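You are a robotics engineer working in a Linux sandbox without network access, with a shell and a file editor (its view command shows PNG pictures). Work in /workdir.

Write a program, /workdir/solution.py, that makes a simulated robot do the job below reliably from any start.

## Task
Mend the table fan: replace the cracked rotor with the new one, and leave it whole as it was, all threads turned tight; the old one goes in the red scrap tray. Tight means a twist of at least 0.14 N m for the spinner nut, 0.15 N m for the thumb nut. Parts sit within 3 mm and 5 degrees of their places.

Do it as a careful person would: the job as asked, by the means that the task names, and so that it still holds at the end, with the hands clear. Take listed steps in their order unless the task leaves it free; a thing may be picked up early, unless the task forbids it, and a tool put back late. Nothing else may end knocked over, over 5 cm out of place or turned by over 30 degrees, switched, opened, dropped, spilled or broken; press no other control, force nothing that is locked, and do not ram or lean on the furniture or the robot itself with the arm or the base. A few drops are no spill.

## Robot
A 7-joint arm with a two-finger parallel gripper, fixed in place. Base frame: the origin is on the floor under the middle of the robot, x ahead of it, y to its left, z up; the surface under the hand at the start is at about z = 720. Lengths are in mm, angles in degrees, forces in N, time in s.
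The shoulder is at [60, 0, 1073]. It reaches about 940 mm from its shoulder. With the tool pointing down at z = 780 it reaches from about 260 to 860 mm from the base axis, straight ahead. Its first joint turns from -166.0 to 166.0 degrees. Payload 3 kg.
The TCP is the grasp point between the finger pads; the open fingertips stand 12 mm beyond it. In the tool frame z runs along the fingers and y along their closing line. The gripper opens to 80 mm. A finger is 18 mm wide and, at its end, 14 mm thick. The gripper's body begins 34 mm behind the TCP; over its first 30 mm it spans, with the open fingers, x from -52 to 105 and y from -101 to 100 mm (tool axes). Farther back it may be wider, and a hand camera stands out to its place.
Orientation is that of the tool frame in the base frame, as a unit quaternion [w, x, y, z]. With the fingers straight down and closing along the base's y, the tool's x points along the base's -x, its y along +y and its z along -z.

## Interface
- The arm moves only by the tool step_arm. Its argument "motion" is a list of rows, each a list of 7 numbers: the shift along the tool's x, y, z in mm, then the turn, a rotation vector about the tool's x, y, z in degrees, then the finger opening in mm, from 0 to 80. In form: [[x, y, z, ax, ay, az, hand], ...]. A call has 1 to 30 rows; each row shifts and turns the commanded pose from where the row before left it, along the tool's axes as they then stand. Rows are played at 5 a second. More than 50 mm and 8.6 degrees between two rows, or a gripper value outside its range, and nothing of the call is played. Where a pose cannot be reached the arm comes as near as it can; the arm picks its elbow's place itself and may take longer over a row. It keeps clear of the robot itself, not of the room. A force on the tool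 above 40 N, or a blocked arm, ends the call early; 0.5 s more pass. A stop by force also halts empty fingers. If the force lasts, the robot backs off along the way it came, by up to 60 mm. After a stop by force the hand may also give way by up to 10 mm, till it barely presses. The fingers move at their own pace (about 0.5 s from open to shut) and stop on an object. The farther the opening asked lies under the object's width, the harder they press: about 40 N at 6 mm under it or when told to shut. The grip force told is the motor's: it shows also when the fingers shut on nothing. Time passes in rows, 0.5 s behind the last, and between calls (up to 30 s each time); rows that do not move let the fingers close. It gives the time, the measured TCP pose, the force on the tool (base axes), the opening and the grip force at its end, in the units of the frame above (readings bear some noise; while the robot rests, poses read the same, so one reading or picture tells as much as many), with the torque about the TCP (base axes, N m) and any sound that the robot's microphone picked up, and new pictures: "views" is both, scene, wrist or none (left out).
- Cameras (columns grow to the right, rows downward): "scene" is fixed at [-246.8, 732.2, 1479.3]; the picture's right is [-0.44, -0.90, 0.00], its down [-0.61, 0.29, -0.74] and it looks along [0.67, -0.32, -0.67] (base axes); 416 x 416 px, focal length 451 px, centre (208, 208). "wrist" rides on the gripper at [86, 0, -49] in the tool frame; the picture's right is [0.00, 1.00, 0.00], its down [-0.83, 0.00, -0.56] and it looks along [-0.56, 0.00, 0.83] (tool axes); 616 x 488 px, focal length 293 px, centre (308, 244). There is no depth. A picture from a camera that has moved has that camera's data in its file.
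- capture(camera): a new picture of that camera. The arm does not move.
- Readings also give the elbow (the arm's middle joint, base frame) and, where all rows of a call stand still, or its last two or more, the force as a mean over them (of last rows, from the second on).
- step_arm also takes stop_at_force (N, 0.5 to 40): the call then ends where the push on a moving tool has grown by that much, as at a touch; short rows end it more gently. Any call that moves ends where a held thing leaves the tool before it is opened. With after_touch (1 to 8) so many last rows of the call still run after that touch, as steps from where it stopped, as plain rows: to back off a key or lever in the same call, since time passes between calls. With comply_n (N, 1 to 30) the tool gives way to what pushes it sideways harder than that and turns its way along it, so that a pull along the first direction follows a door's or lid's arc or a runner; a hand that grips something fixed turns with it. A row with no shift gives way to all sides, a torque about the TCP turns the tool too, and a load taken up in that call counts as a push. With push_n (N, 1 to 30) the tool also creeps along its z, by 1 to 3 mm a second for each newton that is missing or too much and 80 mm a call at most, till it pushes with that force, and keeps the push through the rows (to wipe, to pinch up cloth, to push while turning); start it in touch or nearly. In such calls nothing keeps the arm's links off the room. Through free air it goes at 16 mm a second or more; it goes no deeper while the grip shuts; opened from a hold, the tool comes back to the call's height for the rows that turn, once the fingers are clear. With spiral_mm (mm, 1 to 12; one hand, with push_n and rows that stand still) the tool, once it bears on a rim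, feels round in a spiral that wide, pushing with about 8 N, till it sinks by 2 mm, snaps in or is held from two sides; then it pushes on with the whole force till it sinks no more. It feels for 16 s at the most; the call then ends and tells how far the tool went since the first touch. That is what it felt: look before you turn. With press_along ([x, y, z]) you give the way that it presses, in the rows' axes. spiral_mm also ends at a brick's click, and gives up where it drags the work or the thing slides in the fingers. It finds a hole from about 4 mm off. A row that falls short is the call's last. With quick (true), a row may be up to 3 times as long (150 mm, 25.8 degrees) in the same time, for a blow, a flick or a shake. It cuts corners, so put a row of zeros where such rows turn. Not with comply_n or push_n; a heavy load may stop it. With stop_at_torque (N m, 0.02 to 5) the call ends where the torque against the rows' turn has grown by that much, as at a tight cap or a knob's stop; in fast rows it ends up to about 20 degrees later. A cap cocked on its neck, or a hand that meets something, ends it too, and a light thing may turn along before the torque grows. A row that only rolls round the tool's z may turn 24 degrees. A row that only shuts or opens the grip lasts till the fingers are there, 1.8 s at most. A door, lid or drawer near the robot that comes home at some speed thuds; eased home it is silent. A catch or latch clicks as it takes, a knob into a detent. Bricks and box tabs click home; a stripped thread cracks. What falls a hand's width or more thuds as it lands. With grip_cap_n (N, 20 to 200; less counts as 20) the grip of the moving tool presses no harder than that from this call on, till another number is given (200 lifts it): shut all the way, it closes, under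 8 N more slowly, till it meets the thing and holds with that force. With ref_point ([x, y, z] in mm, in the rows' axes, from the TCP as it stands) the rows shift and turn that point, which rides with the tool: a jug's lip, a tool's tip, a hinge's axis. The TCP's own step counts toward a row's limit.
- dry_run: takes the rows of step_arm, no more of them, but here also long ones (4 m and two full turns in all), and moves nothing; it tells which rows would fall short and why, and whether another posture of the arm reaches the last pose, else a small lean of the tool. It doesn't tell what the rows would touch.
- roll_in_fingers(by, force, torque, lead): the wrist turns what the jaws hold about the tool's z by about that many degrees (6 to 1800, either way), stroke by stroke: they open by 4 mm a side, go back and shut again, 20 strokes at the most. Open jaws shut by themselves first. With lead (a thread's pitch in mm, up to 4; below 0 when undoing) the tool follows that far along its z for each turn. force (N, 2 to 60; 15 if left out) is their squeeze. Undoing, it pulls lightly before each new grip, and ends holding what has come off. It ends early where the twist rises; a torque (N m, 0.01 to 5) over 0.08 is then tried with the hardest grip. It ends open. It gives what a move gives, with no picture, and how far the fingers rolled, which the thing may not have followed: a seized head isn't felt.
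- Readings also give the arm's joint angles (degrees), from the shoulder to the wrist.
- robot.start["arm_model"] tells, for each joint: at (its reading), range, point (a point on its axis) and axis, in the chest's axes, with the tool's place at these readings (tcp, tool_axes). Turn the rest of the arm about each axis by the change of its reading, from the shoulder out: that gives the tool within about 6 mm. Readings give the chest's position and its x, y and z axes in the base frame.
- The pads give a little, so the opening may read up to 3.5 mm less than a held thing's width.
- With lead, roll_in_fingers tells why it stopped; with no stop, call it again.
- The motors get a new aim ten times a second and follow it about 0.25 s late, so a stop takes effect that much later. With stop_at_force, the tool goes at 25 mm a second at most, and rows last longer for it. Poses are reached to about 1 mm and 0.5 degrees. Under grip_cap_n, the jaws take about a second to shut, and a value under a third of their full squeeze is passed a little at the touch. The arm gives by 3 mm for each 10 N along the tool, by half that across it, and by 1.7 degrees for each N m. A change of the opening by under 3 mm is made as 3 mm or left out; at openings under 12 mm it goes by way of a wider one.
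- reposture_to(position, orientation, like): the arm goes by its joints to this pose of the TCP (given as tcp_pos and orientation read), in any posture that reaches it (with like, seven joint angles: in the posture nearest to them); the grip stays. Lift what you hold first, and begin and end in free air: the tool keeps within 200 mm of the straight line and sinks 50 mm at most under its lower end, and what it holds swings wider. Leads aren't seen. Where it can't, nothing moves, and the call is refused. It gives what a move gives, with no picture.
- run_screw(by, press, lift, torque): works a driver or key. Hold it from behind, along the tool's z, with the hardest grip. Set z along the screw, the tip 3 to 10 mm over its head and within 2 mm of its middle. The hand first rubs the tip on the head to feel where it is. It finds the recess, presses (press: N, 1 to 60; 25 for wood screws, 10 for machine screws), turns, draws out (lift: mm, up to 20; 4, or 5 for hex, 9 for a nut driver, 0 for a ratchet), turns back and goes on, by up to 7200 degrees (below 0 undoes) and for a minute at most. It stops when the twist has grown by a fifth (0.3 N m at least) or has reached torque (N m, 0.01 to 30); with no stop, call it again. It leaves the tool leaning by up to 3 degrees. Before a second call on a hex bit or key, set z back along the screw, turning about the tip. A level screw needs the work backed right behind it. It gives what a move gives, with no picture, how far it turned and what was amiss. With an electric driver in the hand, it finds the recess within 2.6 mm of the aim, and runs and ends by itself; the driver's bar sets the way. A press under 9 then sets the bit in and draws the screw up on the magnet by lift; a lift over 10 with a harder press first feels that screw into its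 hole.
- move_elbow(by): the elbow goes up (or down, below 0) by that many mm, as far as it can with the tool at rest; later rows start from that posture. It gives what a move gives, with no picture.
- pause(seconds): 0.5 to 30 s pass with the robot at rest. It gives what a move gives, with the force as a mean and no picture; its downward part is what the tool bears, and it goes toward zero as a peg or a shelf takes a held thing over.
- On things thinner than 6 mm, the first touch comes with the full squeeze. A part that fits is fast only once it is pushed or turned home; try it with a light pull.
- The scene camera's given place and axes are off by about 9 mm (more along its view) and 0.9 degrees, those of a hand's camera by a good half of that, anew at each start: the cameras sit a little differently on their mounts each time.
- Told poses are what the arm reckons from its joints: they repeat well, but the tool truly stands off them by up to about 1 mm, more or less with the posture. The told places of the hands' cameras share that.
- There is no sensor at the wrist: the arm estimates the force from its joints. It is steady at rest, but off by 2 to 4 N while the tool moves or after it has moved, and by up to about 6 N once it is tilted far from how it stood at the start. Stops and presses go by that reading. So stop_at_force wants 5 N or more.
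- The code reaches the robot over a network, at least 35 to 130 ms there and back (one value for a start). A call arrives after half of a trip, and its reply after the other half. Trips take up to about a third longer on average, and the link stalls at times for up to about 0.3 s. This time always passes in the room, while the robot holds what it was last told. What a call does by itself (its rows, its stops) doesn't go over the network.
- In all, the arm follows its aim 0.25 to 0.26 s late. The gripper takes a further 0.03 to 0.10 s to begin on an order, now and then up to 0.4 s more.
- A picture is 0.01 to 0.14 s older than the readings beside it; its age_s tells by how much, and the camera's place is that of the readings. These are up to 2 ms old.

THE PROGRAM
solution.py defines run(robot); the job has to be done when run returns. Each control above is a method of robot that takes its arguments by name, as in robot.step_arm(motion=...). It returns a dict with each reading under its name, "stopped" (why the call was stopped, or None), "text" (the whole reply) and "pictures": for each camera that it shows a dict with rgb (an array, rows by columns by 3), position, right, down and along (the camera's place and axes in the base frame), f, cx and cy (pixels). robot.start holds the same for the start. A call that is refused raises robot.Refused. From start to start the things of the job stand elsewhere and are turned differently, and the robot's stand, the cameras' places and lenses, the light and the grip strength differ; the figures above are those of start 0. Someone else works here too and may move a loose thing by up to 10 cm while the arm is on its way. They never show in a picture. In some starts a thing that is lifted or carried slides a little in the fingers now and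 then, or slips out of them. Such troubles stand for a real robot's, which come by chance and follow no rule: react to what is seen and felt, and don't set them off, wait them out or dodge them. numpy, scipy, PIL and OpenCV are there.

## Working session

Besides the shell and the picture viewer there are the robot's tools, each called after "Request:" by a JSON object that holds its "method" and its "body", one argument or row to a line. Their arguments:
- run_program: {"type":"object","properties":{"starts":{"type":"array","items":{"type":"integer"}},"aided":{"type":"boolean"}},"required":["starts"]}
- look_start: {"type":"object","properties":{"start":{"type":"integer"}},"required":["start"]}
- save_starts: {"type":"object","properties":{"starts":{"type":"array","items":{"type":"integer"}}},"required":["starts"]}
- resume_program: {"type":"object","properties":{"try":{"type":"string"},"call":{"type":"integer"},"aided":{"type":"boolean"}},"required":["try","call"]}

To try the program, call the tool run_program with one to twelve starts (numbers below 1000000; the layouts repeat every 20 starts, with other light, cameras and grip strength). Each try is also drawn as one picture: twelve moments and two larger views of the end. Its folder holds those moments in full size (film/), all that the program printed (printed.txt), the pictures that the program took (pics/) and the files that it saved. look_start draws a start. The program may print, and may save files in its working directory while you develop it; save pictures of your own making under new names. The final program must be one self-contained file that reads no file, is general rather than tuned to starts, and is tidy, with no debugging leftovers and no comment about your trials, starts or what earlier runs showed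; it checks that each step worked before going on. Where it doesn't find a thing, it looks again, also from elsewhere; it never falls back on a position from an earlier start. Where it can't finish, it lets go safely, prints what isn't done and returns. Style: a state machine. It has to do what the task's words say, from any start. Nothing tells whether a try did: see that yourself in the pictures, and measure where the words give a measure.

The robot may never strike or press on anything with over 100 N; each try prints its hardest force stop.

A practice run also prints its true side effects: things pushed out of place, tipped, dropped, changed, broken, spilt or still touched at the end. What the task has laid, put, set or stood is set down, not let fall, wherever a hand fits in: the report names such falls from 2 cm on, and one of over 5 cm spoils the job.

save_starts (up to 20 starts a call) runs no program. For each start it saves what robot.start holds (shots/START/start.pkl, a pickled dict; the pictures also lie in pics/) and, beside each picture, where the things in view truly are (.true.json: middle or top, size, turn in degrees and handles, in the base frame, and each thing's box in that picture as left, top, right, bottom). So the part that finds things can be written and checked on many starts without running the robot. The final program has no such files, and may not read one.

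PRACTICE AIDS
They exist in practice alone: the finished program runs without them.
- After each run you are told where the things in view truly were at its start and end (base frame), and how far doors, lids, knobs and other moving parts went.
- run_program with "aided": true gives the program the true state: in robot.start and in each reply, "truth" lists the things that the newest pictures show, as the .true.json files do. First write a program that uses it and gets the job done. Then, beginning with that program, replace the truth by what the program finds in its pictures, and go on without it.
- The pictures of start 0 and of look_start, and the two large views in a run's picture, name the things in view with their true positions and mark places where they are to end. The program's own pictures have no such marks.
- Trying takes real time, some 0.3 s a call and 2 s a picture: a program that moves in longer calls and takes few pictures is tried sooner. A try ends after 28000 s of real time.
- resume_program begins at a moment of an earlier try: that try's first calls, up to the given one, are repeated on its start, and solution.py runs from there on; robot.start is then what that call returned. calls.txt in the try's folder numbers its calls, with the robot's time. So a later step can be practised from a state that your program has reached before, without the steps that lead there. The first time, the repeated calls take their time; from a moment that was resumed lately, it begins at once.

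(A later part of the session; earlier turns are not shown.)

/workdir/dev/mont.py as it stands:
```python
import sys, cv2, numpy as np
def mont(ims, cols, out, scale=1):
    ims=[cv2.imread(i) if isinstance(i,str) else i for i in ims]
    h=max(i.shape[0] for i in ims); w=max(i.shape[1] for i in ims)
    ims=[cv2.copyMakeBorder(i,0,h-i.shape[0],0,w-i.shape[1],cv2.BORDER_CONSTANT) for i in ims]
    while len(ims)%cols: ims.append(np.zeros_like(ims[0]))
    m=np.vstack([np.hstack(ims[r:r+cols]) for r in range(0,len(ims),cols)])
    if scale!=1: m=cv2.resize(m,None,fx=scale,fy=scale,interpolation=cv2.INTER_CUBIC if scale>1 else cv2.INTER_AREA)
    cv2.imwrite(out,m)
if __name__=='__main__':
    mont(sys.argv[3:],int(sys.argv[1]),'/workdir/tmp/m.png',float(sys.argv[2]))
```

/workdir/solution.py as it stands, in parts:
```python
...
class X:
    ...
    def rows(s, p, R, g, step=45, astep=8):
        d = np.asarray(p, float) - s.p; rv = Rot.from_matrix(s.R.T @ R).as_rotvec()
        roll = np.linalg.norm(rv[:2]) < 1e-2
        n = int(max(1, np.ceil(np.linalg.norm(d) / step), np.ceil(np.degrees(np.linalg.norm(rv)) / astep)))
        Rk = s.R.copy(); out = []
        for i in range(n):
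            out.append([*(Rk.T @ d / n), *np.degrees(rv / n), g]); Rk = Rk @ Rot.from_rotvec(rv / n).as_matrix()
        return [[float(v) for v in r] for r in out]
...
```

Request:
{"method": "run_program", "body": {
  "starts": [7],
  "aided": true
}}

```text
start 7: the program ran to its end; ended at 85 s after 93 calls; force stops 0; side effects: none; picture: runs/004_start7/film.png
truly, at the start (base frame, mm): new rotor middle [56.0, 686.0, 739.0], turned -171.0 degrees; front grille middle [316.0, 415.0, 875.0], turned -45.0 degrees; spinner nut middle [308.0, 407.0, 856.0], turned -45.0 degrees; thumb nut middle [388.0, 487.0, 867.0], turned -45.0 degrees; thumb nut middle [197.0, 436.0, 867.0], turned -45.0 degrees; thumb nut middle [337.0, 296.0, 867.0], turned -45.0 degrees; cracked rotor middle [312.0, 408.0, 827.0], turned -45.0 degrees; fan scrap top [494.0, 199.0, 724.0], turned -28.0 degrees; teal table fan middle [316.0, 415.0, 794.0], turned -45.0 degrees; red scrap tray middle [494.0, 199.0, 737.0], turned -28.0 degrees; leaflet middle [554.0, 614.0, 853.0], turned -45.0 degrees
truly, at the end (base frame, mm): new rotor middle [56.0, 686.0, 739.0], turned -171.0 degrees; front grille middle [316.0, 415.0, 875.0], turned -45.0 degrees; spinner nut middle [308.0, 407.0, 856.0], turned -45.0 degrees; thumb nut middle [388.0, 487.0, 867.0], turned -45.0 degrees; thumb nut middle [197.0, 436.0, 867.0], turned -45.0 degrees; thumb nut middle [337.0, 296.0, 867.0], turned -45.0 degrees; cracked rotor middle [312.0, 408.0, 827.0], turned -45.0 degrees; teal table fan middle [316.0, 415.0, 794.0], turned -45.0 degrees; leaflet middle [554.0, 614.0, 853.0], turned -45.0 degrees
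] T [0.19, -0.17, 0.15] w 80.2 ff 0.1 j7 102.1 stop None
 t 29.2 p [308.1, 406.9, 1000.4] F [1.0, -1.0, 1.0] T [0.19, 0.03, 0.01] w 80.2 ff 0.1 j7 57.4 stop None
 t 32.0 p [307.6, 407.0, 999.5] F [0.1, 0.4, 2.6] T [0.02, -0.14, 0.06] w 80.2 ff 0.0 j7 13.5 stop None
 t 34.8 p [308.5, 407.1, 1000.2] F [0.2, -0.3, 0.6] T [0.17, -0.04, 0.1] w 80.2 ff 0.1 j7 -31.6 stop None
 t 37.5 p [307.5, 406.5, 999.8] F [0.0, 0.0, 2.3] T [0.19, -0.13, 0.13] w 80.2 ff 0.1 j7 -76.2 stop None
 t 40.3 p [308.0, 407.3, 1000.0] F [0.5, -0.1, 1.7] T [0.06, -0.12, -0.03] w 80.2 ff 0.1 j7 -120.9 stop None
 t 43.0 p [307.7, 407.3, 999.8] F [0.4, -0.4, 2.4] T [0.19, -0.01, -0.02] w 80.2 ff 0.1 j7 -165.7 stop None
 t 45.0 p [308.2, 406.6, 939.9] F [0.7, 1.3, 3.7] T [-0.03, -0.11, 0.05] w 80.2 ff 0.1 j7 -166.4 stop None
 t 47.7 p [307.9, 407.8, 940.0] F [-1.0, 0.1, 2.7] T [0.1, -0.2, 0.07] w 80.2 ff 0.2 j7 -121.6 stop None
 t 50.5 p [308.0, 406.9, 940.2] F [1.9, 0.2, 0.9] T [0.21, 0.2, 0.18] w 80.2 ff 0.0 j7 -76.5 stop None
 t 53.3 p [308.6, 406.8, 940.4] F [0.4, 0.1, 2.3] T [0.14, -0.03, 0.17] w 80.2 ff 0.2 j7 -31.0 stop None
 t 56.2 p [307.9, 406.6, 939.7] F [-0.7, -1.9, -0.3] T [0.32, -0.14, -0.14] w 80.2 ff 0.1 j7 13.7 stop None
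 t 59.1 p [308.0, 407.3, 939.9] F [0.9, -0.5, 2.7] T [0.15, 0.14, -0.1] w 80.2 ff 0.0 j7 58.5 stop None
 t 61.9 p [308.1, 407.2, 940.2] F [-0.3, -0.4, 1.8] T [0.19, -0.07, -0.09] w 80.2 ff 0.2 j7 103.4 stop None
 t 65.2 p [197.4, 436.6, 894.8] F [1.3, 0.0, 3.9] T [0.06, -0.01, 0.0] w 39.9 ff 0.1 j7 88.1 stop None
 t 68.0 p [197.5, 435.6, 894.7] F [0.3, 0.5, 0.2] T [0.17, -0.02, 0.03] w 39.9 ff 0.0 j7 43.8 stop None
 t 70.7 p [196.8, 436.0, 895.0] F [-0.1, -1.3, 1.2] T [0.35, -0.15, 0.02] w 39.9 ff 0.1 j7 -1.1 stop None
 t 73.4 p [196.8, 436.1, 895.0] F [1.0, -2.1, -0.3] T [0.31, 0.19, 0.08] w 39.9 ff 0.1 j7 -46.6 stop None
 t 76.2 p [196.8, 436.1, 895.1] F [-0.8, -0.6, -0.9] T [0.18, -0.18, 0.0] w 39.9 ff 0.0 j7 -90.8 stop None
 t 80.7 p [196.9, 436.0, 1000.5] F [-0.2, -0.6, 1.6] T [0.04, -0.12, -0.15] w 80.2 ff 0.1 j7 22.5 stop None
 t 81.9 p [196.9, 436.0, 1000.4] F [-0.2, -0.6, 1.6] T [0.03, -0.11, -0.14] w 60.0 ff 0.2 j7 22.5 stop None
 t 83.0 p [196.9, 436.0, 1000.4] F [-0.2, -0.6, 1.6] T [0.04, -0.12, -0.13] w 39.9 ff 0.1 j7 22.5 stop None
 t 84.1 p [196.9, 436.0, 1000.4] F [-0.3, -0.6, 1.7] T [0.05, -0.12, -0.14] w 20.1 ff 0.1 j7 22.5 stop None
 t 85.3 p [196.9, 436.0, 1000.4] F [-0.3, -0.6, 1.6] T [0.04, -0.13, -0.16] w 0.0 ff 31.9 j7 22.5 stop None
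```

```bash
cd /workdir; cut -c1-130 runs/004_start7/printed.txt
```

```text
 t 1.8 p [307.7, 407.4, 999.5] F [1.6, -0.6, 1.7] T [0.2, 0.13, 0.06] w 80.2 ff 0.1 j7 13.4 stop None
a t 2.6 p [294.0, 393.5, 999.7] F [-0.4, -0.7, 0.5] T [0.29, -0.04, -0.08] w 80.2 ff 0.1 j7 13.9 stop None
b t 3.4 p [308.8, 407.2, 999.6] F [1.2, -0.4, 1.0] T [0.19, 0.09, 0.01] w 80.2 ff 0.0 j7 13.5 stop None
a t 4.2 p [293.5, 392.3, 999.5] F [0.6, -0.9, 1.0] T [0.19, 0.12, 0.04] w 80.2 ff 0.0 j7 13.8 stop None
b t 5.0 p [308.7, 407.3, 999.8] F [0.9, -1.9, 2.2] T [0.37, 0.09, -0.07] w 80.2 ff 0.1 j7 13.4 stop None
a t 5.8 p [293.7, 392.2, 999.3] F [0.6, -1.8, 1.6] T [0.3, 0.15, 0.04] w 80.2 ff 0.0 j7 13.8 stop None
b t 6.6 p [308.0, 407.4, 999.7] F [0.9, -1.9, 2.0] T [0.27, 0.04, 0.2] w 80.2 ff 0.1 j7 13.4 stop None
a t 7.4 p [294.1, 393.0, 999.3] F [1.8, 0.2, 0.4] T [0.09, 0.19, -0.05] w 80.2 ff 0.1 j7 13.8 stop None
b t 8.2 p [308.5, 406.6, 999.3] F [0.5, 0.6, 0.6] T [-0.07, -0.09, -0.03] w 80.2 ff 0.1 j7 13.3 stop None
a t 9.0 p [294.3, 393.0, 999.4] F [-0.1, 1.7, -1.2] T [0.08, -0.15, -0.03] w 80.2 ff 0.1 j7 13.7 stop None
b t 9.8 p [308.0, 406.9, 999.8] F [0.9, -0.3, -0.1] T [0.08, 0.01, -0.09] w 80.2 ff 0.0 j7 13.4 stop None
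a t 10.6 p [293.9, 392.5, 999.6] F [0.6, 0.4, 0.8] T [-0.02, 0.02, 0.08] w 80.2 ff 0.1 j7 13.7 stop None
b t 11.4 p [307.9, 407.5, 1000.0] F [-0.4, -0.1, 1.5] T [0.14, -0.1, 0.2] w 80.2 ff 0.0 j7 13.4 stop None
z t 12.2 p [307.7, 407.3, 999.8] F [-0.3, -0.4, 1.2] T [0.1, -0.05, 0.14] w 80.2 ff 0.0 j7 13.4 stop None
z t 13.0 p [307.7, 407.3, 999.8] F [-0.2, -0.4, 1.2] T [0.12, -0.04, 0.14] w 80.2 ff 0.1 j7 13.4 stop None
z t 13.8 p [307.7, 407.3, 999.8] F [-0.3, -0.3, 1.1] T [0.1, -0.07, 0.14] w 80.2 ff 0.0 j7 13.4 stop None
s t 14.6 p [307.7, 407.3, 999.8] F [-0.3, -0.4, 1.2] T [0.11, -0.06, 0.14] w 80.2 ff 0.2 j7 13.4 stop None
s t 15.4 p [307.3, 406.2, 999.6] F [0.2, -0.2, 0.8] T [0.13, 0.0, 0.01] w 80.2 ff 0.0 j7 13.4 stop None
s t 16.2 p [307.4, 406.2, 999.7] F [0.1, -0.1, 0.9] T [0.13, -0.01, 0.01] w 80.2 ff 0.2 j7 13.4 stop None
s t 17.1 p [307.4, 406.2, 999.7] F [0.2, -0.2, 0.8] T [0.14, 0.0, 0.02] w 80.2 ff 0.1 j7 13.4 stop None
r t 18.4 p [307.3, 406.2, 999.5] F [-0.3, 1.2, 0.1] T [-0.07, 0.02, 0.11] w 80.2 ff 0.1 j7 -76.5 stop None
r t 19.9 p [307.5, 406.0, 999.4] F [-1.1, 0.3, -2.2] T [0.17, -0.24, 0.02] w 80.2 ff 0.0 j7 13.1 stop None
r t 21.3 p [306.9, 406.1, 999.4] F [-1.5, -1.0, 0.6] T [0.3, -0.24, 0.02] w 80.2 ff 0.0 j7 -76.1 stop None
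r t 22.7 p [306.8, 406.1, 999.3] F [0.1, -0.3, 2.5] T [0.24, -0.02, 0.0] w 80.2 ff 0.1 j7 13.3 stop None
 t 26.5 p [308.3, 406.9, 1000.5] F [-0.3, -0.2, 1.4] T [0.19, -0.17, 0.15] w 80.2 ff 0.1 j7 102.1 stop None
 t 29.2 p [308.1, 406.9, 1000.4] F [1.0, -1.0, 1.0] T [0.19, 0.03, 0.01] w 80.2 ff 0.1 j7 57.4 stop None
 t 32.0 p [307.6, 407.0, 999.5] F [0.1, 0.4, 2.6] T [0.02, -0.14, 0.06] w 80.2 ff 0.0 j7 13.5 stop None
 t 34.8 p [308.5, 407.1, 1000.2] F [0.2, -0.3, 0.6] T [0.17, -0.04, 0.1] w 80.2 ff 0.1 j7 -31.6 stop None
 t 37.5 p [307.5, 406.5, 999.8] F [0.0, 0.0, 2.3] T [0.19, -0.13, 0.13] w 80.2 ff 0.1 j7 -76.2 stop None
 t 40.3 p [308.0, 407.3, 1000.0] F [0.5, -0.1, 1.7] T [0.06, -0.12, -0.03] w 80.2 ff 0.1 j7 -120.9 stop None
 t 43.0 p [307.7, 407.3, 999.8] F [0.4, -0.4, 2.4] T [0.19, -0.01, -0.02] w 80.2 ff 0.1 j7 -165.7 stop None
 t 45.0 p [308.2, 406.6, 939.9] F [0.7, 1.3, 3.7] T [-0.03, -0.11, 0.05] w 80.2 ff 0.1 j7 -166.4 stop None
 t 47.7 p [307.9, 407.8, 940.0] F [-1.0, 0.1, 2.7] T [0.1, -0.2, 0.07] w 80.2 ff 0.2 j7 -121.6 stop None
 t 50.5 p [308.0, 406.9, 940.2] F [1.9, 0.2, 0.9] T [0.21, 0.2, 0.18] w 80.2 ff 0.0 j7 -76.5 stop None
 t 53.3 p [308.6, 406.8, 940.4] F [0.4, 0.1, 2.3] T [0.14, -0.03, 0.17] w 80.2 ff 0.2 j7 -31.0 stop None
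 t 56.2 p [307.9, 406.6, 939.7] F [-0.7, -1.9, -0.3] T [0.32, -0.14, -0.14] w 80.2 ff 0.1 j7 13.7 stop None
 t 59.1 p [308.0, 407.3, 939.9] F [0.9, -0.5, 2.7] T [0.15, 0.14, -0.1] w 80.2 ff 0.0 j7 58.5 stop None
 t 61.9 p [308.1, 407.2, 940.2] F [-0.3, -0.4, 1.8] T [0.19, -0.07, -0.09] w 80.2 ff 0.2 j7 103.4 stop None
 t 65.2 p [197.4, 436.6, 894.8] F [1.3, 0.0, 3.9] T [0.06, -0.01, 0.0] w 39.9 ff 0.1 j7 88.1 stop None
 t 68.0 p [197.5, 435.6, 894.7] F [0.3, 0.5, 0.2] T [0.17, -0.02, 0.03] w 39.9 ff 0.0 j7 43.8 stop None
 t 70.7 p [196.8, 436.0, 895.0] F [-0.1, -1.3, 1.2] T [0.35, -0.15, 0.02] w 39.9 ff 0.1 j7 -1.1 stop None
 t 73.4 p [196.8, 436.1, 895.0] F [1.0, -2.1, -0.3] T [0.31, 0.19, 0.08] w 39.9 ff 0.1 j7 -46.6 stop None
 t 76.2 p [196.8, 436.1, 895.1] F [-0.8, -0.6, -0.9] T [0.18, -0.18, 0.0] w 39.9 ff 0.0 j7 -90.8 stop None
 t 80.7 p [196.9, 436.0, 1000.5] F [-0.2, -0.6, 1.6] T [0.04, -0.12, -0.15] w 80.2 ff 0.1 j7 22.5 stop None
 t 81.9 p [196.9, 436.0, 1000.4] F [-0.2, -0.6, 1.6] T [0.03, -0.11, -0.14] w 60.0 ff 0.2 j7 22.5 stop None
 t 83.0 p [196.9, 436.0, 1000.4] F [-0.2, -0.6, 1.6] T [0.04, -0.12, -0.13] w 39.9 ff 0.1 j7 22.5 stop None
 t 84.1 p [196.9, 436.0, 1000.4] F [-0.3, -0.6, 1.7] T [0.05, -0.12, -0.14] w 20.1 ff 0.1 j7 22.5 stop None
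 t 85.3 p [196.9, 436.0, 1000.4] F [-0.3, -0.6, 1.6] T [0.04, -0.13, -0.16] w 0.0 ff 31.9 j7 22.5 stop None
```

```bash
cd /workdir; cat > dev/ba.py <<'EOF'
import numpy as np, cv2, pickle, glob, sys
from scipy.spatial.transform import Rotation as Rot
from scipy.optimize import least_squares
fs=sorted(glob.glob('/workdir/runs/004_start7/x_cal*.pkl'))[:14]+sorted(glob.glob('/workdir/runs/002_start7/x_*.pkl'))
V=[pickle.load(open(f,'rb')) for f in fs]
sift=cv2.SIFT_create(3000,contrastThreshold=0.02)
for v in V:
    g=cv2.cvtColor(v['pic']['rgb'],cv2.COLOR_RGB2GRAY); g=cv2.resize(g,None,fx=2,fy=2,interpolation=cv2.INTER_CUBIC)
    k,d=sift.detectAndCompute(g,None); v['k']=(np.array([q.pt for q in k])+.5-0.25)/2; v['d']=d
    p=v['pic']; v['C']=np.array(p['position']); v['M']=np.array([p['right'],p['down'],p['along']]).T
def rays(v,uv,q):
    f=292.6*(1+q[6]); x=(uv-[308+q[7],244+q[8]])/f; r2=(x**2).sum(1,keepdims=True); x=x*(1+q[9]*r2)
    d=np.c_[x,np.ones(len(x))]@(v['M']@Rot.from_rotvec(q[3:6]).as_matrix()).T
    return v['C']+v['M']@q[:3], d/np.linalg.norm(d,axis=1,keepdims=True)
def err(a,b,ua,ub,q):
    Ca,da=rays(a,ua,q); Cb,db=rays(b,ub,q); n=np.cross(da,db); nn=np.linalg.norm(n,axis=1)
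    B=Cb-Ca; dist=n@B/nn
    ta=(np.cross(B,db)*n).sum(1)/nn**2; tb=(np.cross(B,da)*n).sum(1)/nn**2
    return dist/np.hypot(ta,tb)*292, ta, tb, nn
P=[]; bf=cv2.BFMatcher()
for i in range(len(V)):
    for j in range(i):
        m=[a for a,b in bf.knnMatch(V[i]['d'],V[j]['d'],k=2) if a.distance<.65*b.distance]
        if len(m)<8: continue
        ua=V[i]['k'][[a.queryIdx for a in m]]; ub=V[j]['k'][[a.trainIdx for a in m]]
        e,ta,tb,nn=err(V[i],V[j],ua,ub,np.zeros(10))
        ok=(abs(e)<8)&(ta>80)&(tb>80)&(np.linalg.norm(ua-ub,axis=1)>5)&(nn>.03)
        if ok.sum()>5: P.append((i,j,ua[ok],ub[ok]))
print(len(P),sum(len(p[2]) for p in P))
for n in (6,7,9,10):
    f=lambda q: np.concatenate([err(V[i],V[j],a,b,np.r_[q,np.zeros(10-n)])[0] for i,j,a,b in P])
    q=np.zeros(n)
    for s in (2,.3):
        r=least_squares(f,q,loss='cauchy',f_scale=s,x_scale=[1,1,1,.005,.005,.005,.005,1,1,.005][:n]); q=r.x
    print(n,np.round(q[:3],2),np.round(np.degrees(q[3:6]),3),np.round(q[6:],4),np.median(abs(r.fun)))
EOF
time python3 dev/ba.py
```

```text
250 23150
6 [-6.62  0.04  3.29] [0.038 0.341 0.574] [] 0.21794983056338135
7 [-6.62  0.08  3.4 ] [0.043 0.342 0.574] [-0.0004] 0.21853997896980626
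9 [-6.43  1.01  2.87] [-0.091  0.333  0.566] [1.0000e-04 9.7300e-02 1.2653e+00] 0.2137128748665636
10 [-6.43  1.03  2.91] [-0.09   0.333  0.566] [1.0000e-04 9.9300e-02 1.2645e+00 2.0000e-04] 0.21345473583022123
real	1m35.115s
user	2m32.679s
sys	0m1.142s
```

```bash
cd /workdir/runs/004_start7; python3 - <<'EOF'
import sys; sys.path.insert(0,'/workdir/dev')
from mont import *
ims=[cv2.imread(f'x_cal{k}.png')[200:440,170:460] for k in (14,15,16,17,18)]+[cv2.imread('x_g0.png')[248:488,170:460]]
mont(ims,3,'/workdir/tmp/m.png',2.2)
EOF
```

```text
(no output)
```

View /workdir/tmp/m.png

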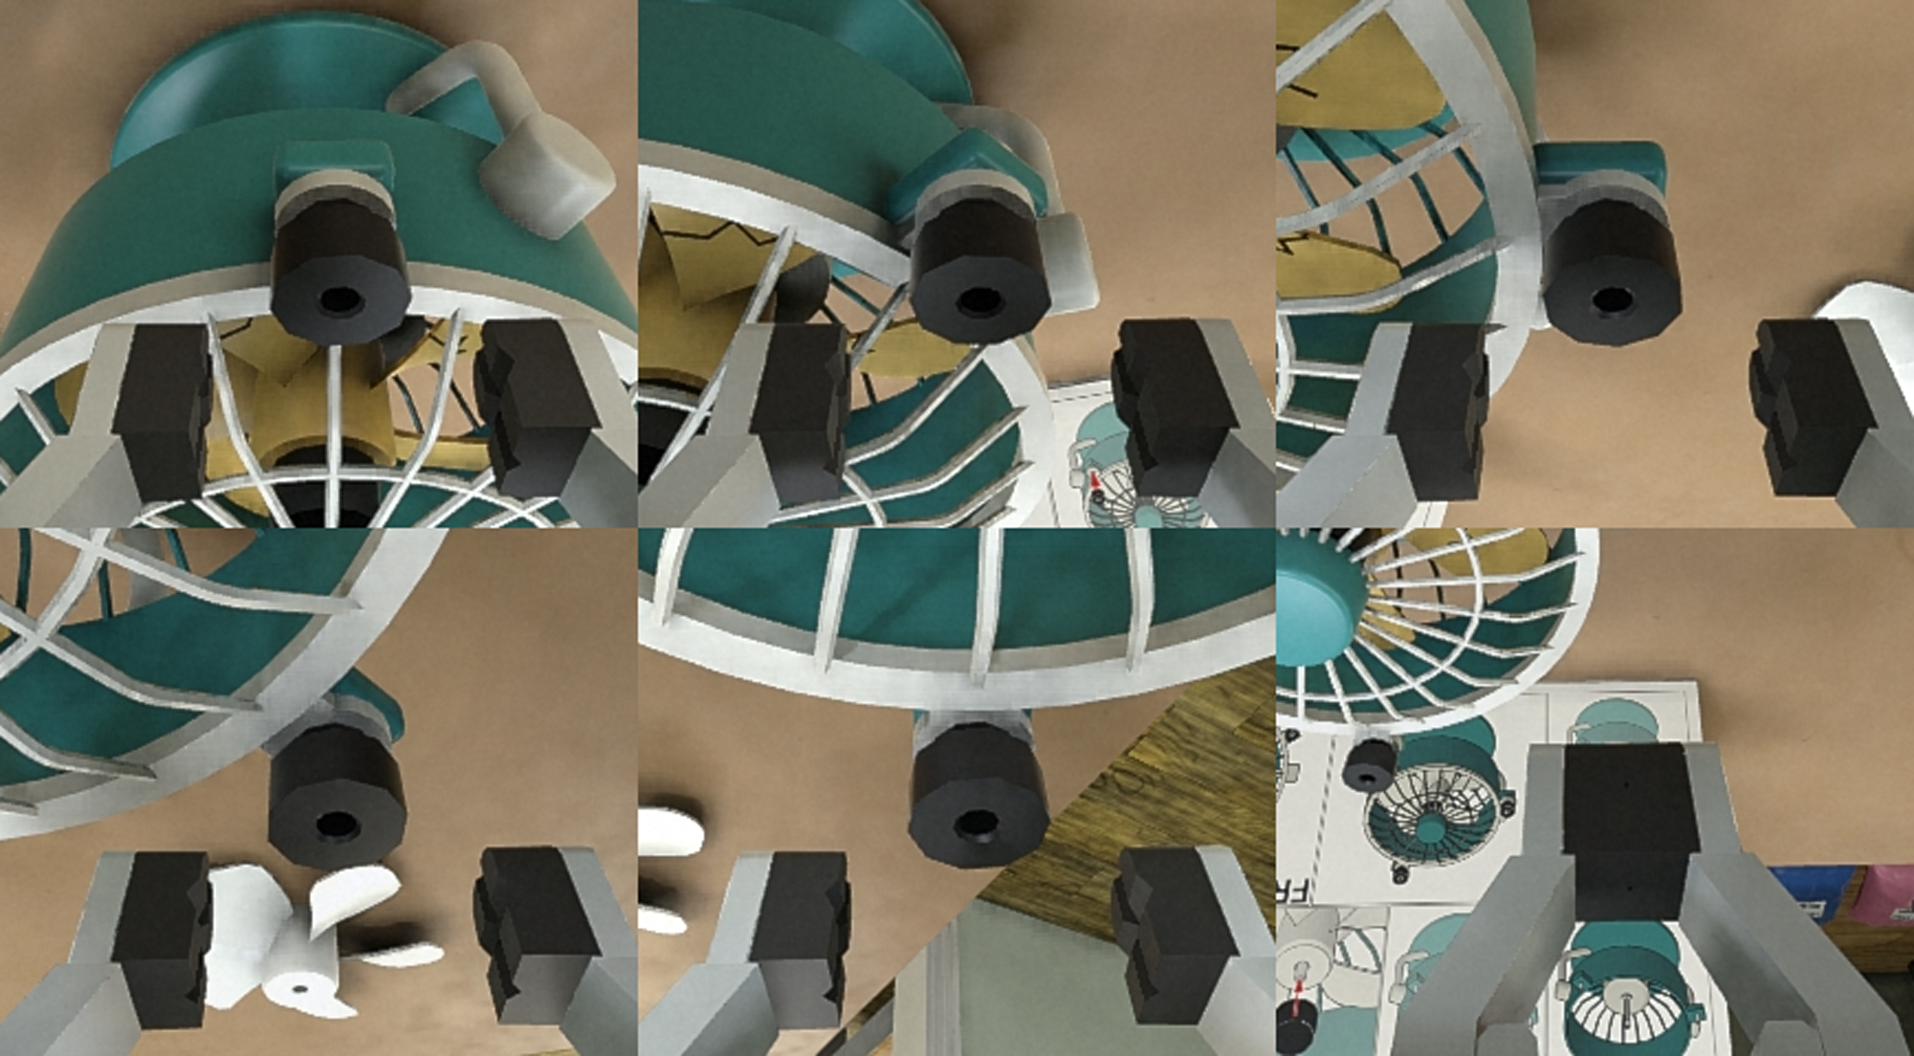

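```bash
cd /workdir; cat > dev/geo.py <<'EOF'
import numpy as np, cv2, pickle, glob, sys
from scipy.spatial.transform import Rotation as Rot
from scipy.optimize import least_squares
from scipy.ndimage import map_coordinates
Q7=np.r_[-6.62,0.04,3.29,np.radians([0.038,0.341,0.574])]
class View:
    def __init__(s,f,q=Q7):
        v=pickle.load(open(f,'rb')); p=v['pic']; s.rgb=p['rgb']; s.f=p['f']; s.c=np.array([p['cx'],p['cy']])-.5
        s.C0=np.array(p['position']); s.M0=np.array([p['right'],p['down'],p['along']]).T; s.p=v['p']; s.R=v['R']; s.set(q); s.name=f.split('/')[-1]; s.truth=v['truth']
        s.im=cv2.GaussianBlur(s.rgb.astype(np.float32),(0,0),.7)
    def set(s,q):
        s.C=s.C0+s.M0@q[:3]; s.M=s.M0@Rot.from_rotvec(q[3:6]).as_matrix()
    def proj(s,P):
        x=(np.asarray(P,float)-s.C)@s.M; return x[...,:2]/x[...,2:]*s.f+s.c
    def ray(s,uv):
        uv=np.asarray(uv,float); d=np.concatenate([(uv-s.c)/s.f,np.ones(uv.shape[:-1]+(1,))],-1)@s.M.T; return d
    def plane(s,uv,z):
        d=s.ray(uv); return s.C+d*((z-s.C[2])/d[...,2:])
    def rect(s,c,z,half,res):
        a=np.arange(-half,half+res/2,res); X,Y=np.meshgrid(c[0]+a,c[1]-a)
        uv=s.proj(np.dstack([X,Y,np.full_like(X,z)])).astype(np.float32)
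        return cv2.remap(s.rgb,uv[...,0],uv[...,1],cv2.INTER_CUBIC)
    def polar(s,c,z,r0,r1,res,n=720):
        A,Rr=np.meshgrid(np.arange(n)*2*np.pi/n,np.arange(r0,r1,res))
        uv=s.proj(np.dstack([c[0]+Rr*np.cos(A),c[1]+Rr*np.sin(A),np.full_like(A,z)])).astype(np.float32)
        return cv2.remap(s.rgb,uv[...,0],uv[...,1],cv2.INTER_CUBIC)
def circ(c,r,z,n=90):
    a=np.arange(n)*2*np.pi/n; return np.c_[c[0]+r*np.cos(a),c[1]+r*np.sin(a),np.full(n,z)]
def tri(obs):
    A=np.zeros((3,3)); b=np.zeros(3)
    for v,uv in obs:
        d=v.ray(uv); d/=np.linalg.norm(d); P=np.eye(3)-np.outer(d,d); A+=P; b+=P@v.C
    X=np.linalg.solve(A,b); return X,[np.round(v.proj(X)-uv,1) for v,uv in obs]
def overlay(v,curves,box=None,k=3):
    im=cv2.resize(v.rgb[:,:,::-1],None,fx=k,fy=k,interpolation=cv2.INTER_CUBIC)
    for P in curves:
        for u in v.proj(P): cv2.circle(im,tuple(np.round(((u+.5)*k-.5)*16).astype(int).tolist()),16,(0,0,255),-1,cv2.LINE_AA,4)
    if box: im=im[box[1]*k:box[3]*k,box[0]*k:box[2]*k]
    return im
def fitcirc(V,c,r,z,sign,n=120,fix=(),ranges=(5,3,2,1.5),ch=lambda im: im.mean(2),minstr=4):
    p=np.array([c[0],c[1],r,z],float); free=[i for i in range(4) if i not in fix]
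    for rg in ranges:
        O=[]
        for v in V:
            u=v.proj(circ(p,p[2],p[3],n)); t=np.roll(u,-1,0)-np.roll(u,1,0); nn=np.c_[t[:,1],-t[:,0]]; nn/=np.linalg.norm(nn,axis=1,keepdims=True)
            uo=v.proj(circ(p,p[2]+.5,p[3],n)); nn*=np.sign(((uo-u)*nn).sum(1))[:,None]
            s=np.arange(-rg,rg+.01,.1); S=u[:,None]+nn[:,None]*s[None,:,None]; g=ch(v.im)
            m=lambda S: map_coordinates(g,[S[...,1],S[...,0]],order=3,mode='nearest')
            d=sign*(m(S+.5*nn[:,None])-m(S-.5*nn[:,None])); 
            if sign==0: d=abs(m(S+.5*nn[:,None])-m(S-.5*nn[:,None]))
            k=d.argmax(1); ok=(d.max(1)>minstr)&(k>0)&(k<len(s)-1)&(u>3).all(1)&(u<[612,484]).all(1)
            O.append((v,ok,S[np.arange(n),k],nn))
        def f(x):
            q=p.copy(); q[free]=x
            return np.concatenate([((v.proj(circ(q,q[2],q[3],n))-e)*nn).sum(1)[ok] for v,ok,e,nn in O])
        r=least_squares(f,p[free],loss='cauchy',f_scale=rg/6); p[free]=r.x
    return np.round(p,2),len(r.fun),round(np.median(abs(r.fun)),2)
EOF
cat > dev/g1.py <<'EOF'
from geo import *
from mont import mont
V=[View(f) for f in sorted(glob.glob('/workdir/runs/004_start7/x_cal*.pkl'))]
c=(307.6,406.6)
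print('rim out',fitcirc(V[:14],c,102,859,-1))
print('rim in',fitcirc(V[:14],c,92,859,1))
print('ring o',fitcirc(V[:14],c,60,880,-1))
print('ring i',fitcirc(V[:14],c,57,880,1))
print('hole',fitcirc(V[14:],(197,436.2),3.2,875,1,n=40,minstr=2))
print('nut',fitcirc(V[14:],(197,436.2),11.3,875,0,n=40,minstr=2))
print('knob',fitcirc(V[:14],c,20,895,0,n=40,minstr=2))
cv=[circ(c,102,859,200),circ(c,92,859,200),circ(c,58,880,100),circ(c,20,895,50),circ((197,436.2),11.3,875,20)]
mont([overlay(V[i],cv,k=2,box=(60,0,560,420)) for i in (2,9)],2,'/workdir/tmp/m.png')
EOF
cd dev; python3 g1.py
```

```text
rim out (array([308.08, 406.64, 101.57, 860.83]), 1506, np.float64(0.27))
rim in (array([308.  , 406.7 ,  93.35, 860.83]), 1496, np.float64(0.29))
ring o (array([307.89, 406.69,  60.72, 875.54]), 1445, np.float64(0.31))
ring i (array([307.98, 406.7 ,  58.52, 874.12]), 1349, np.float64(0.38))
hole (array([197.7 , 436.28,   3.1 , 874.09]), 194, np.float64(0.31))
nut (array([197.77, 436.19,  11.05, 874.81]), 186, np.float64(0.43))
knob (array([307.95, 406.68,  21.34, 893.77]), 425, np.float64(0.35))
```

View /workdir/tmp/m.png

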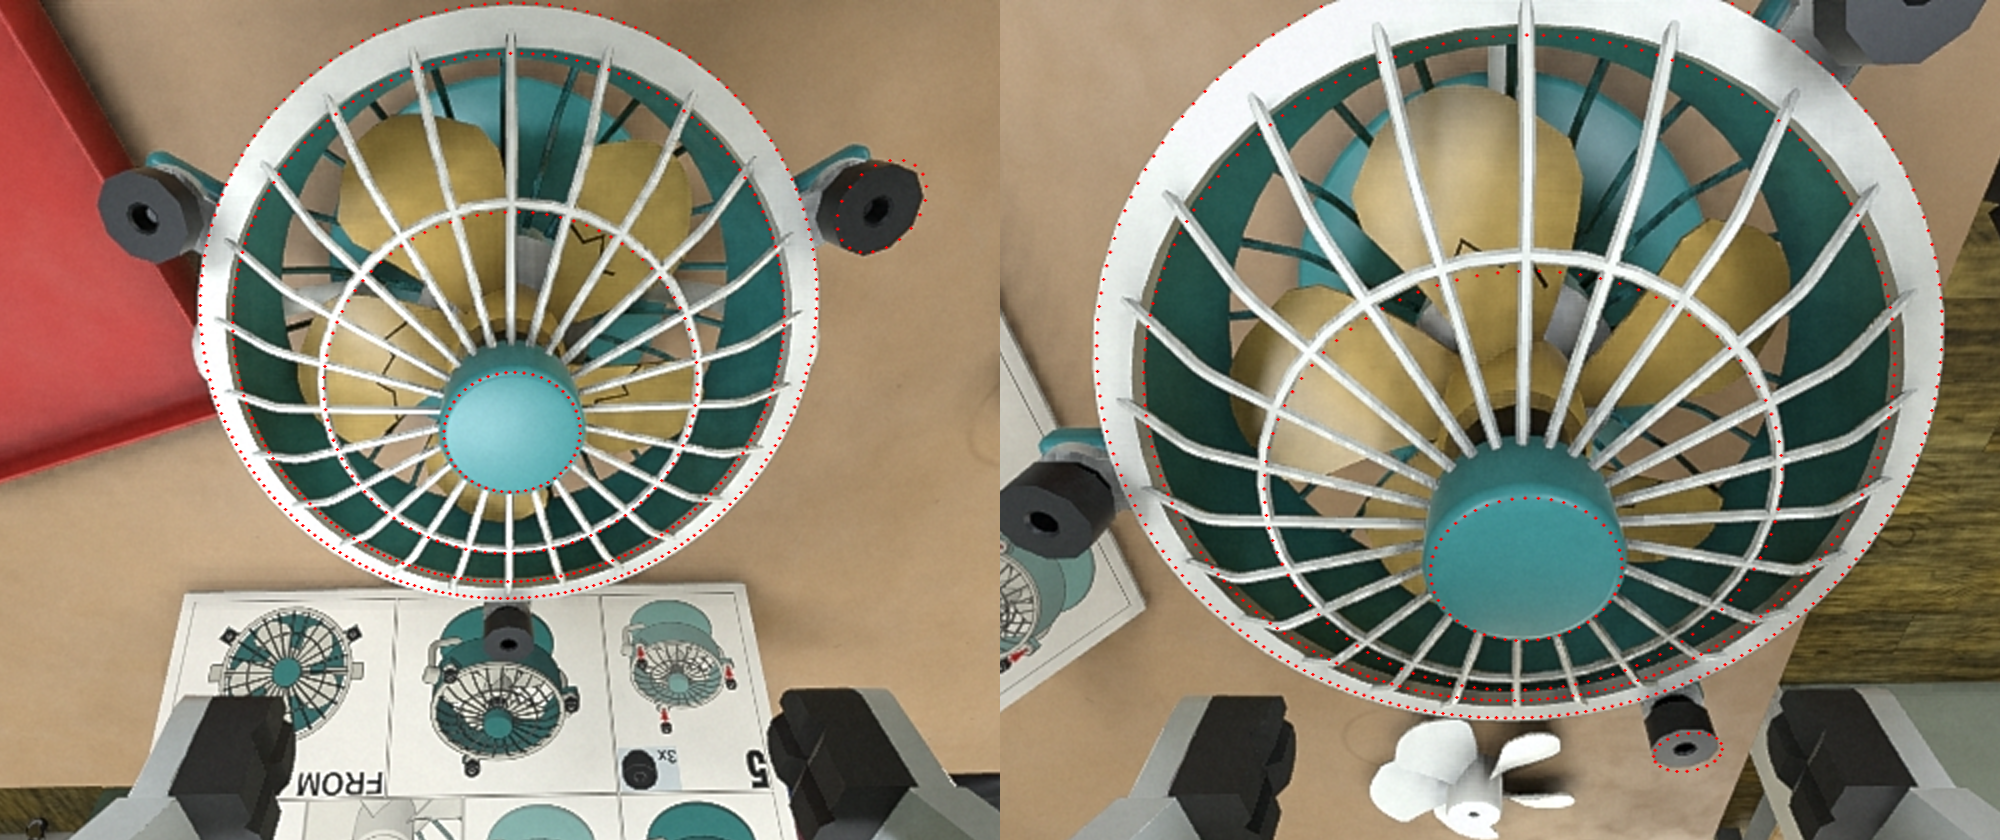

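```bash
cd /workdir; cat > dev/g2.py <<'EOF'
from geo import *
from mont import mont
V=[View(f) for f in sorted(glob.glob('/workdir/runs/004_start7/x_cal*.pkl'))]
c=np.array([308.0,406.67])
def vert(v,ang,r0=10,r1=135,z0=835,z1=900,res=.125):
    Rr,Z=np.meshgrid(np.arange(r0,r1,res),np.arange(z1,z0,-res)); a=np.radians(ang)
    uv=v.proj(np.dstack([c[0]+Rr*np.cos(a),c[1]+Rr*np.sin(a),Z])).astype(np.float32)
    im=cv2.remap(v.rgb[:,:,::-1],uv[...,0],uv[...,1],cv2.INTER_CUBIC)
    for z in range(z0+5,z1,5):
        y=int((z1-z)/res); im[y,::4]=(0,0,255); cv2.putText(im,str(z),(0,y),0,.4,(0,255,255))
    for r in range(r0,r1,10):
        x=int((r-r0)/res); im[::4,x]=(0,0,255); cv2.putText(im,str(r),(x,12),0,.4,(0,255,255))
    return im
mont([vert(V[16],165),vert(V[9],45)],1,'/workdir/tmp/m.png')
EOF
cd dev; python3 g2.py
```

```text
(no output)
```

View /workdir/tmp/m.png

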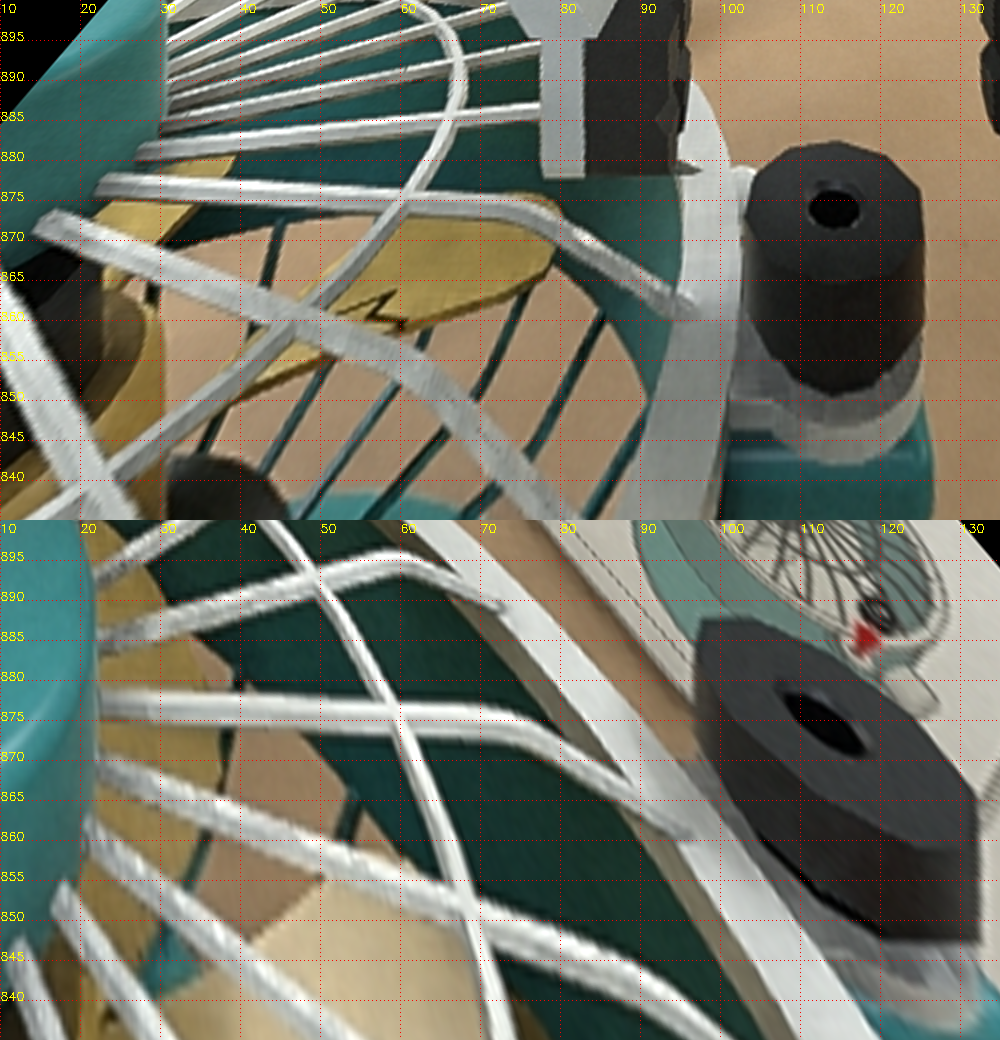

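```bash
cd /workdir; cat > dev/xlib.py <<'EOF'
import numpy as np, cv2, pickle, time
from scipy.spatial.transform import Rotation as Rot

def down(yaw):
    return Rot.from_euler('z', yaw, degrees=True).as_matrix() @ np.diag([-1., 1., -1.])
class X:
    def __init__(s, robot):
        s.r = robot; s.take(robot.start); s.sync(); s.g = min(80, robot.start['gripper_width']); s.t0=time.time()
    def take(s, o):
        s.o = o; s.p = np.array(o['tcp_pos'], float); q = o['orientation']
        s.R = Rot.from_quat([*q[1:], q[0]]).as_matrix(); return o
    def sync(s):
        s.cp, s.cR = s.p.copy(), s.R.copy()
    def yaw(s):
        return np.degrees(np.arctan2(-s.cR[1,0], -s.cR[0,0]))
    def step(s, rows, **kw):
        s.g = rows[-1][6]
        o = s.take(s.r.step_arm(motion=[[float(v) for v in r] for r in rows], **kw))
        for r in rows:
            s.cp = s.cp + s.cR @ np.array(r[:3], float); s.cR = s.cR @ Rot.from_rotvec(r[3:6], degrees=True).as_matrix()
        if o['stopped'] or 'push_n' in kw or 'comply_n' in kw: s.sync()
        return o
    def go(s, p, yaw=None, g=None, step=45, **kw):
        if g is not None: s.g = g
        y0 = s.yaw(); y0 = (y0+90) % 360 - 90
        if yaw is None: yaw = y0
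        d = np.asarray(p, float) - s.cp
        n = int(max(1, np.ceil(np.linalg.norm(d) / step), np.ceil(abs(yaw-y0) / 8)))
        Rk = s.cR.copy(); rows = []
        for i in range(1, n+1):
            Rn = down(y0 + (yaw-y0)*i/n); rv = Rot.from_matrix(Rk.T @ Rn).as_rotvec(degrees=True)
            rv *= min(1, 8.5/max(1e-9,np.linalg.norm(rv)))
            rows.append([*(Rk.T @ d / n), *rv, s.g]); Rk = Rk @ Rot.from_rotvec(rv, degrees=True).as_matrix()
        for i in range(0, n, 30):
            o = s.step(rows[i:i+30], **kw)
            if o['stopped']: print('STOP', o['stopped']); break
        return o
    def grip(s, g, n=1, **kw):
        return s.step([[0,0,0,0,0,0,g]]*n, **kw)
    def shot(s, name, cam='wrist'):
        o = s.r.capture(camera=cam); pic = o['pictures'][cam]
        cv2.imwrite(f'x_{name}.png', pic['rgb'][:, :, ::-1])
        pickle.dump(dict(pic=pic, p=s.p, R=s.R, truth=o.get('truth'), g=s.o['gripper_width']), open(f'x_{name}.pkl', 'wb'))
        return o
    def say(s, tag='', name=None):
        o = s.o; ex = ''
        if name:
            T = thing(o, name)
            if T:
                t = min(T, key=lambda t: np.linalg.norm(np.array(t['centre'][:2]) - s.p[:2])); ex = f"{t['centre']} y{t['yaw']} t{t['tilt']}"
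        snd = [l for l in o['text'].split('\n') if 'sound' in l or 'heard' in l]
        print(f"{tag} rt{time.time()-s.t0:.0f} t{o['time_s']} p{o['tcp_pos']} F{o['wrist_force']} Tz{o['wrist_torque'][2]} w{o['gripper_width']} ff{o['finger_force']} j{o['joint angles'][6]:.0f}", o['stopped'] or '', ex, *snd)
def thing(o, name):
    return [x for x in o['truth'] if x['name'] == name]
EOF
cat > dev/e4.py <<'EOF'
def stroke(sign, ang, lead, shut, opn):
    n = int(np.ceil(ang/24)); a = sign*ang/n; dz = lead*a/360
    return [[0,0,0,0,0,0,shut]] + [[0,0,dz,0,0,a,shut]]*n + [[0,0,0,0,0,0,opn]] + [[0,0,0,0,0,-a,opn]]*n
def run(robot):
    x = X(robot)
    p = np.array([197.7,436.25])
    x.go([*p,960], 120, g=29); x.go([*p,900], 120); x.shot('a'); x.say('', 'thumb nut')
    x.go([*p,880.5], stop_at_force=6); x.say()
    x.grip(16); x.say('grip')
    for k in range(4):
        x.step([[0,0,0,0,0,-7.5,16]]); x.say('turn', 'thumb nut')
    x.step([[0,0,0,0,0,-20,16]]*3); x.say('turn', 'thumb nut')
    x.step([[0,0,0,0,0,0,29]]+[[0,0,0,0,0,22.5,29]]*4); x.say('back', 'thumb nut')
    for k in range(18):
        x.step(stroke(-1, 90, 1, 19.5, 29)*3); x.say(f'{(k*3+4)/4}', 'thumb nut')
        if k in (8, 12): x.shot(f's{k}')
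        if x.p[2] - thing(x.o,'thumb nut')[1]['centre'][2] > 15: break
    x.shot('end')
    x.grip(16); x.say('grip')
    x.step([[0,0,-5,0,0,0,16]]*4, stop_at_force=5); x.say('lift', 'thumb nut'); x.shot('lift')
EOF
cat dev/xlib.py dev/e4.py > solution.py
```

```text
(no output)
```

Request:
{"method": "run_program", "body": {
  "starts": [7],
  "aided": true
}}

```text
start 7: the program ran to its end; ended at 69 s after 21 calls; force stops 0; side effects: fan nut2 is still touched; picture: runs/005_start7/film.png
truly, at the start (base frame, mm): new rotor middle [56.0, 686.0, 739.0], turned -171.0 degrees; front grille middle [316.0, 415.0, 875.0], turned -45.0 degrees; spinner nut middle [308.0, 407.0, 856.0], turned -45.0 degrees; thumb nut middle [388.0, 487.0, 867.0], turned -45.0 degrees; thumb nut middle [197.0, 436.0, 867.0], turned -45.0 degrees; thumb nut middle [337.0, 296.0, 867.0], turned -45.0 degrees; cracked rotor middle [312.0, 408.0, 827.0], turned -45.0 degrees; fan scrap top [494.0, 199.0, 724.0], turned -28.0 degrees; teal table fan middle [316.0, 415.0, 794.0], turned -45.0 degrees; red scrap tray middle [494.0, 199.0, 737.0], turned -28.0 degrees; leaflet middle [554.0, 614.0, 853.0], turned -45.0 degrees
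truly, at the end (base frame, mm): new rotor middle [56.0, 686.0, 739.0], turned -171.0 degrees; front grille middle [315.0, 415.0, 875.0], turned -45.0 degrees; spinner nut middle [307.0, 407.0, 856.0], turned -45.0 degrees; thumb nut middle [387.0, 488.0, 867.0], turned -45.0 degrees; thumb nut middle [197.0, 436.0, 871.0], turned 126.0 degrees; cracked rotor middle [311.0, 408.0, 827.0], turned -45.0 degrees; teal table fan middle [315.0, 416.0, 794.0], turned -45.0 degrees; leaflet middle [554.0, 614.0, 853.0], turned -45.0 degrees; red scrap tray middle [494.0, 199.0, 737.0], turned -28.0 degrees
 rt11 t4.6 p[197.3, 436.3, 899.4] F[-0.4, -1.0, 1.6] Tz0.08 w29.3 ff0.1 j-47  [197.0, 436.0, 867.0] y-45.0 t0
 rt13 t6.1 p[197.3, 436.0, 879.6] F[-0.2, -1.2, 1.5] Tz0.05 w29.3 ff0.0 j-47  
grip rt20 t7.1 p[197.4, 436.1, 879.7] F[-0.2, -1.5, 1.6] Tz0.03 w21.3 ff24.2 j-46  
turn rt27 t7.9 p[197.4, 436.1, 879.7] F[-1.3, -1.3, 2.8] Tz0.11 w21.7 ff25.0 j-54  [197.0, 436.0, 867.0] y-40.0 t0
turn rt34 t8.7 p[197.4, 436.1, 879.7] F[0.7, -0.2, 2.1] Tz-0.03 w21.7 ff25.6 j-61  [197.0, 436.0, 867.0] y-32.0 t0
turn rt41 t9.5 p[197.3, 436.1, 879.7] F[0.2, -1.4, 4.0] Tz0.18 w21.7 ff25.0 j-69  [197.0, 436.0, 867.0] y-25.0 t0
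turn rt47 t10.3 p[197.3, 436.0, 879.8] F[0.4, -1.5, 2.8] Tz-0.04 w21.7 ff24.8 j-76  [197.0, 436.0, 867.0] y-17.0 t0
turn rt58 t11.5 p[197.3, 435.8, 879.9] F[-0.2, 0.3, 1.8] Tz0.19 w21.7 ff25.0 j-136  [197.0, 436.0, 867.0] y43.0 t0
back rt66 t13.3 p[198.6, 435.5, 879.6] F[-0.4, 0.5, 0.8] Tz-0.02 w28.5 ff0.0 j-48  [197.0, 436.0, 867.0] y43.0 t0
1.0 rt115 t21.9 p[198.1, 436.2, 880.7] F[1.4, -0.1, 0.6] Tz0.05 w29.3 ff0.1 j-46  [197.0, 436.0, 868.0] y-60.0 t0
1.75 rt166 t30.7 p[197.6, 436.7, 881.7] F[-0.6, 1.1, -0.9] Tz0.03 w29.3 ff0.1 j-46  [197.0, 437.0, 869.0] y-160.0 t0
2.5 rt217 t39.3 p[197.9, 436.5, 882.7] F[0.9, -0.8, 1.8] Tz-0.02 w29.3 ff0.0 j-46  [197.0, 437.0, 869.0] y84.0 t0
3.25 rt253 t47.9 p[197.6, 436.4, 884.5] F[0.4, -0.2, 1.1] Tz0.13 w28.9 ff0.0 j-46  [197.0, 437.0, 870.0] y-21.0 t0
4.0 rt290 t57.0 p[197.9, 436.4, 885.1] F[-0.6, 0.5, -0.5] Tz0.16 w28.9 ff0.0 j-46  [197.0, 437.0, 871.0] y-135.0 t0
4.75 rt327 t66.2 p[197.5, 436.3, 886.6] F[-1.6, -0.5, -0.1] Tz0.04 w28.5 ff0.1 j-46  [197.0, 437.0, 871.0] y125.0 t0
grip rt337 t67.8 p[197.3, 436.2, 886.4] F[-1.6, -0.4, 0.0] Tz-0.03 w21.7 ff24.3 j-46  
lift rt342 t68.8 p[197.2, 435.7, 886.4] F[-2.7, -2.2, 0.0] Tz0.09 w21.7 ff24.0 j-46 stopped in row 2: the force on the tool changed by as much as was asked; the commanded pose now lies on the row's line, as far along as the tool got [197.0, 436.0, 871.0] y126.0 t0
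```

```bash
cd /workdir; head -12 runs/005_start7/printed.txt
```

```text
 rt11 t4.6 p[197.3, 436.3, 899.4] F[-0.4, -1.0, 1.6] Tz0.08 w29.3 ff0.1 j-47  [197.0, 436.0, 867.0] y-45.0 t0
 rt13 t6.1 p[197.3, 436.0, 879.6] F[-0.2, -1.2, 1.5] Tz0.05 w29.3 ff0.0 j-47  
grip rt20 t7.1 p[197.4, 436.1, 879.7] F[-0.2, -1.5, 1.6] Tz0.03 w21.3 ff24.2 j-46  
turn rt27 t7.9 p[197.4, 436.1, 879.7] F[-1.3, -1.3, 2.8] Tz0.11 w21.7 ff25.0 j-54  [197.0, 436.0, 867.0] y-40.0 t0
turn rt34 t8.7 p[197.4, 436.1, 879.7] F[0.7, -0.2, 2.1] Tz-0.03 w21.7 ff25.6 j-61  [197.0, 436.0, 867.0] y-32.0 t0
turn rt41 t9.5 p[197.3, 436.1, 879.7] F[0.2, -1.4, 4.0] Tz0.18 w21.7 ff25.0 j-69  [197.0, 436.0, 867.0] y-25.0 t0
turn rt47 t10.3 p[197.3, 436.0, 879.8] F[0.4, -1.5, 2.8] Tz-0.04 w21.7 ff24.8 j-76  [197.0, 436.0, 867.0] y-17.0 t0
turn rt58 t11.5 p[197.3, 435.8, 879.9] F[-0.2, 0.3, 1.8] Tz0.19 w21.7 ff25.0 j-136  [197.0, 436.0, 867.0] y43.0 t0
back rt66 t13.3 p[198.6, 435.5, 879.6] F[-0.4, 0.5, 0.8] Tz-0.02 w28.5 ff0.0 j-48  [197.0, 436.0, 867.0] y43.0 t0
1.0 rt115 t21.9 p[198.1, 436.2, 880.7] F[1.4, -0.1, 0.6] Tz0.05 w29.3 ff0.1 j-46  [197.0, 436.0, 868.0] y-60.0 t0
1.75 rt166 t30.7 p[197.6, 436.7, 881.7] F[-0.6, 1.1, -0.9] Tz0.03 w29.3 ff0.1 j-46  [197.0, 437.0, 869.0] y-160.0 t0
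2.5 rt217 t39.3 p[197.9, 436.5, 882.7] F[0.9, -0.8, 1.8] Tz-0.02 w29.3 ff0.0 j-46  [197.0, 437.0, 869.0] y84.0 t0
```

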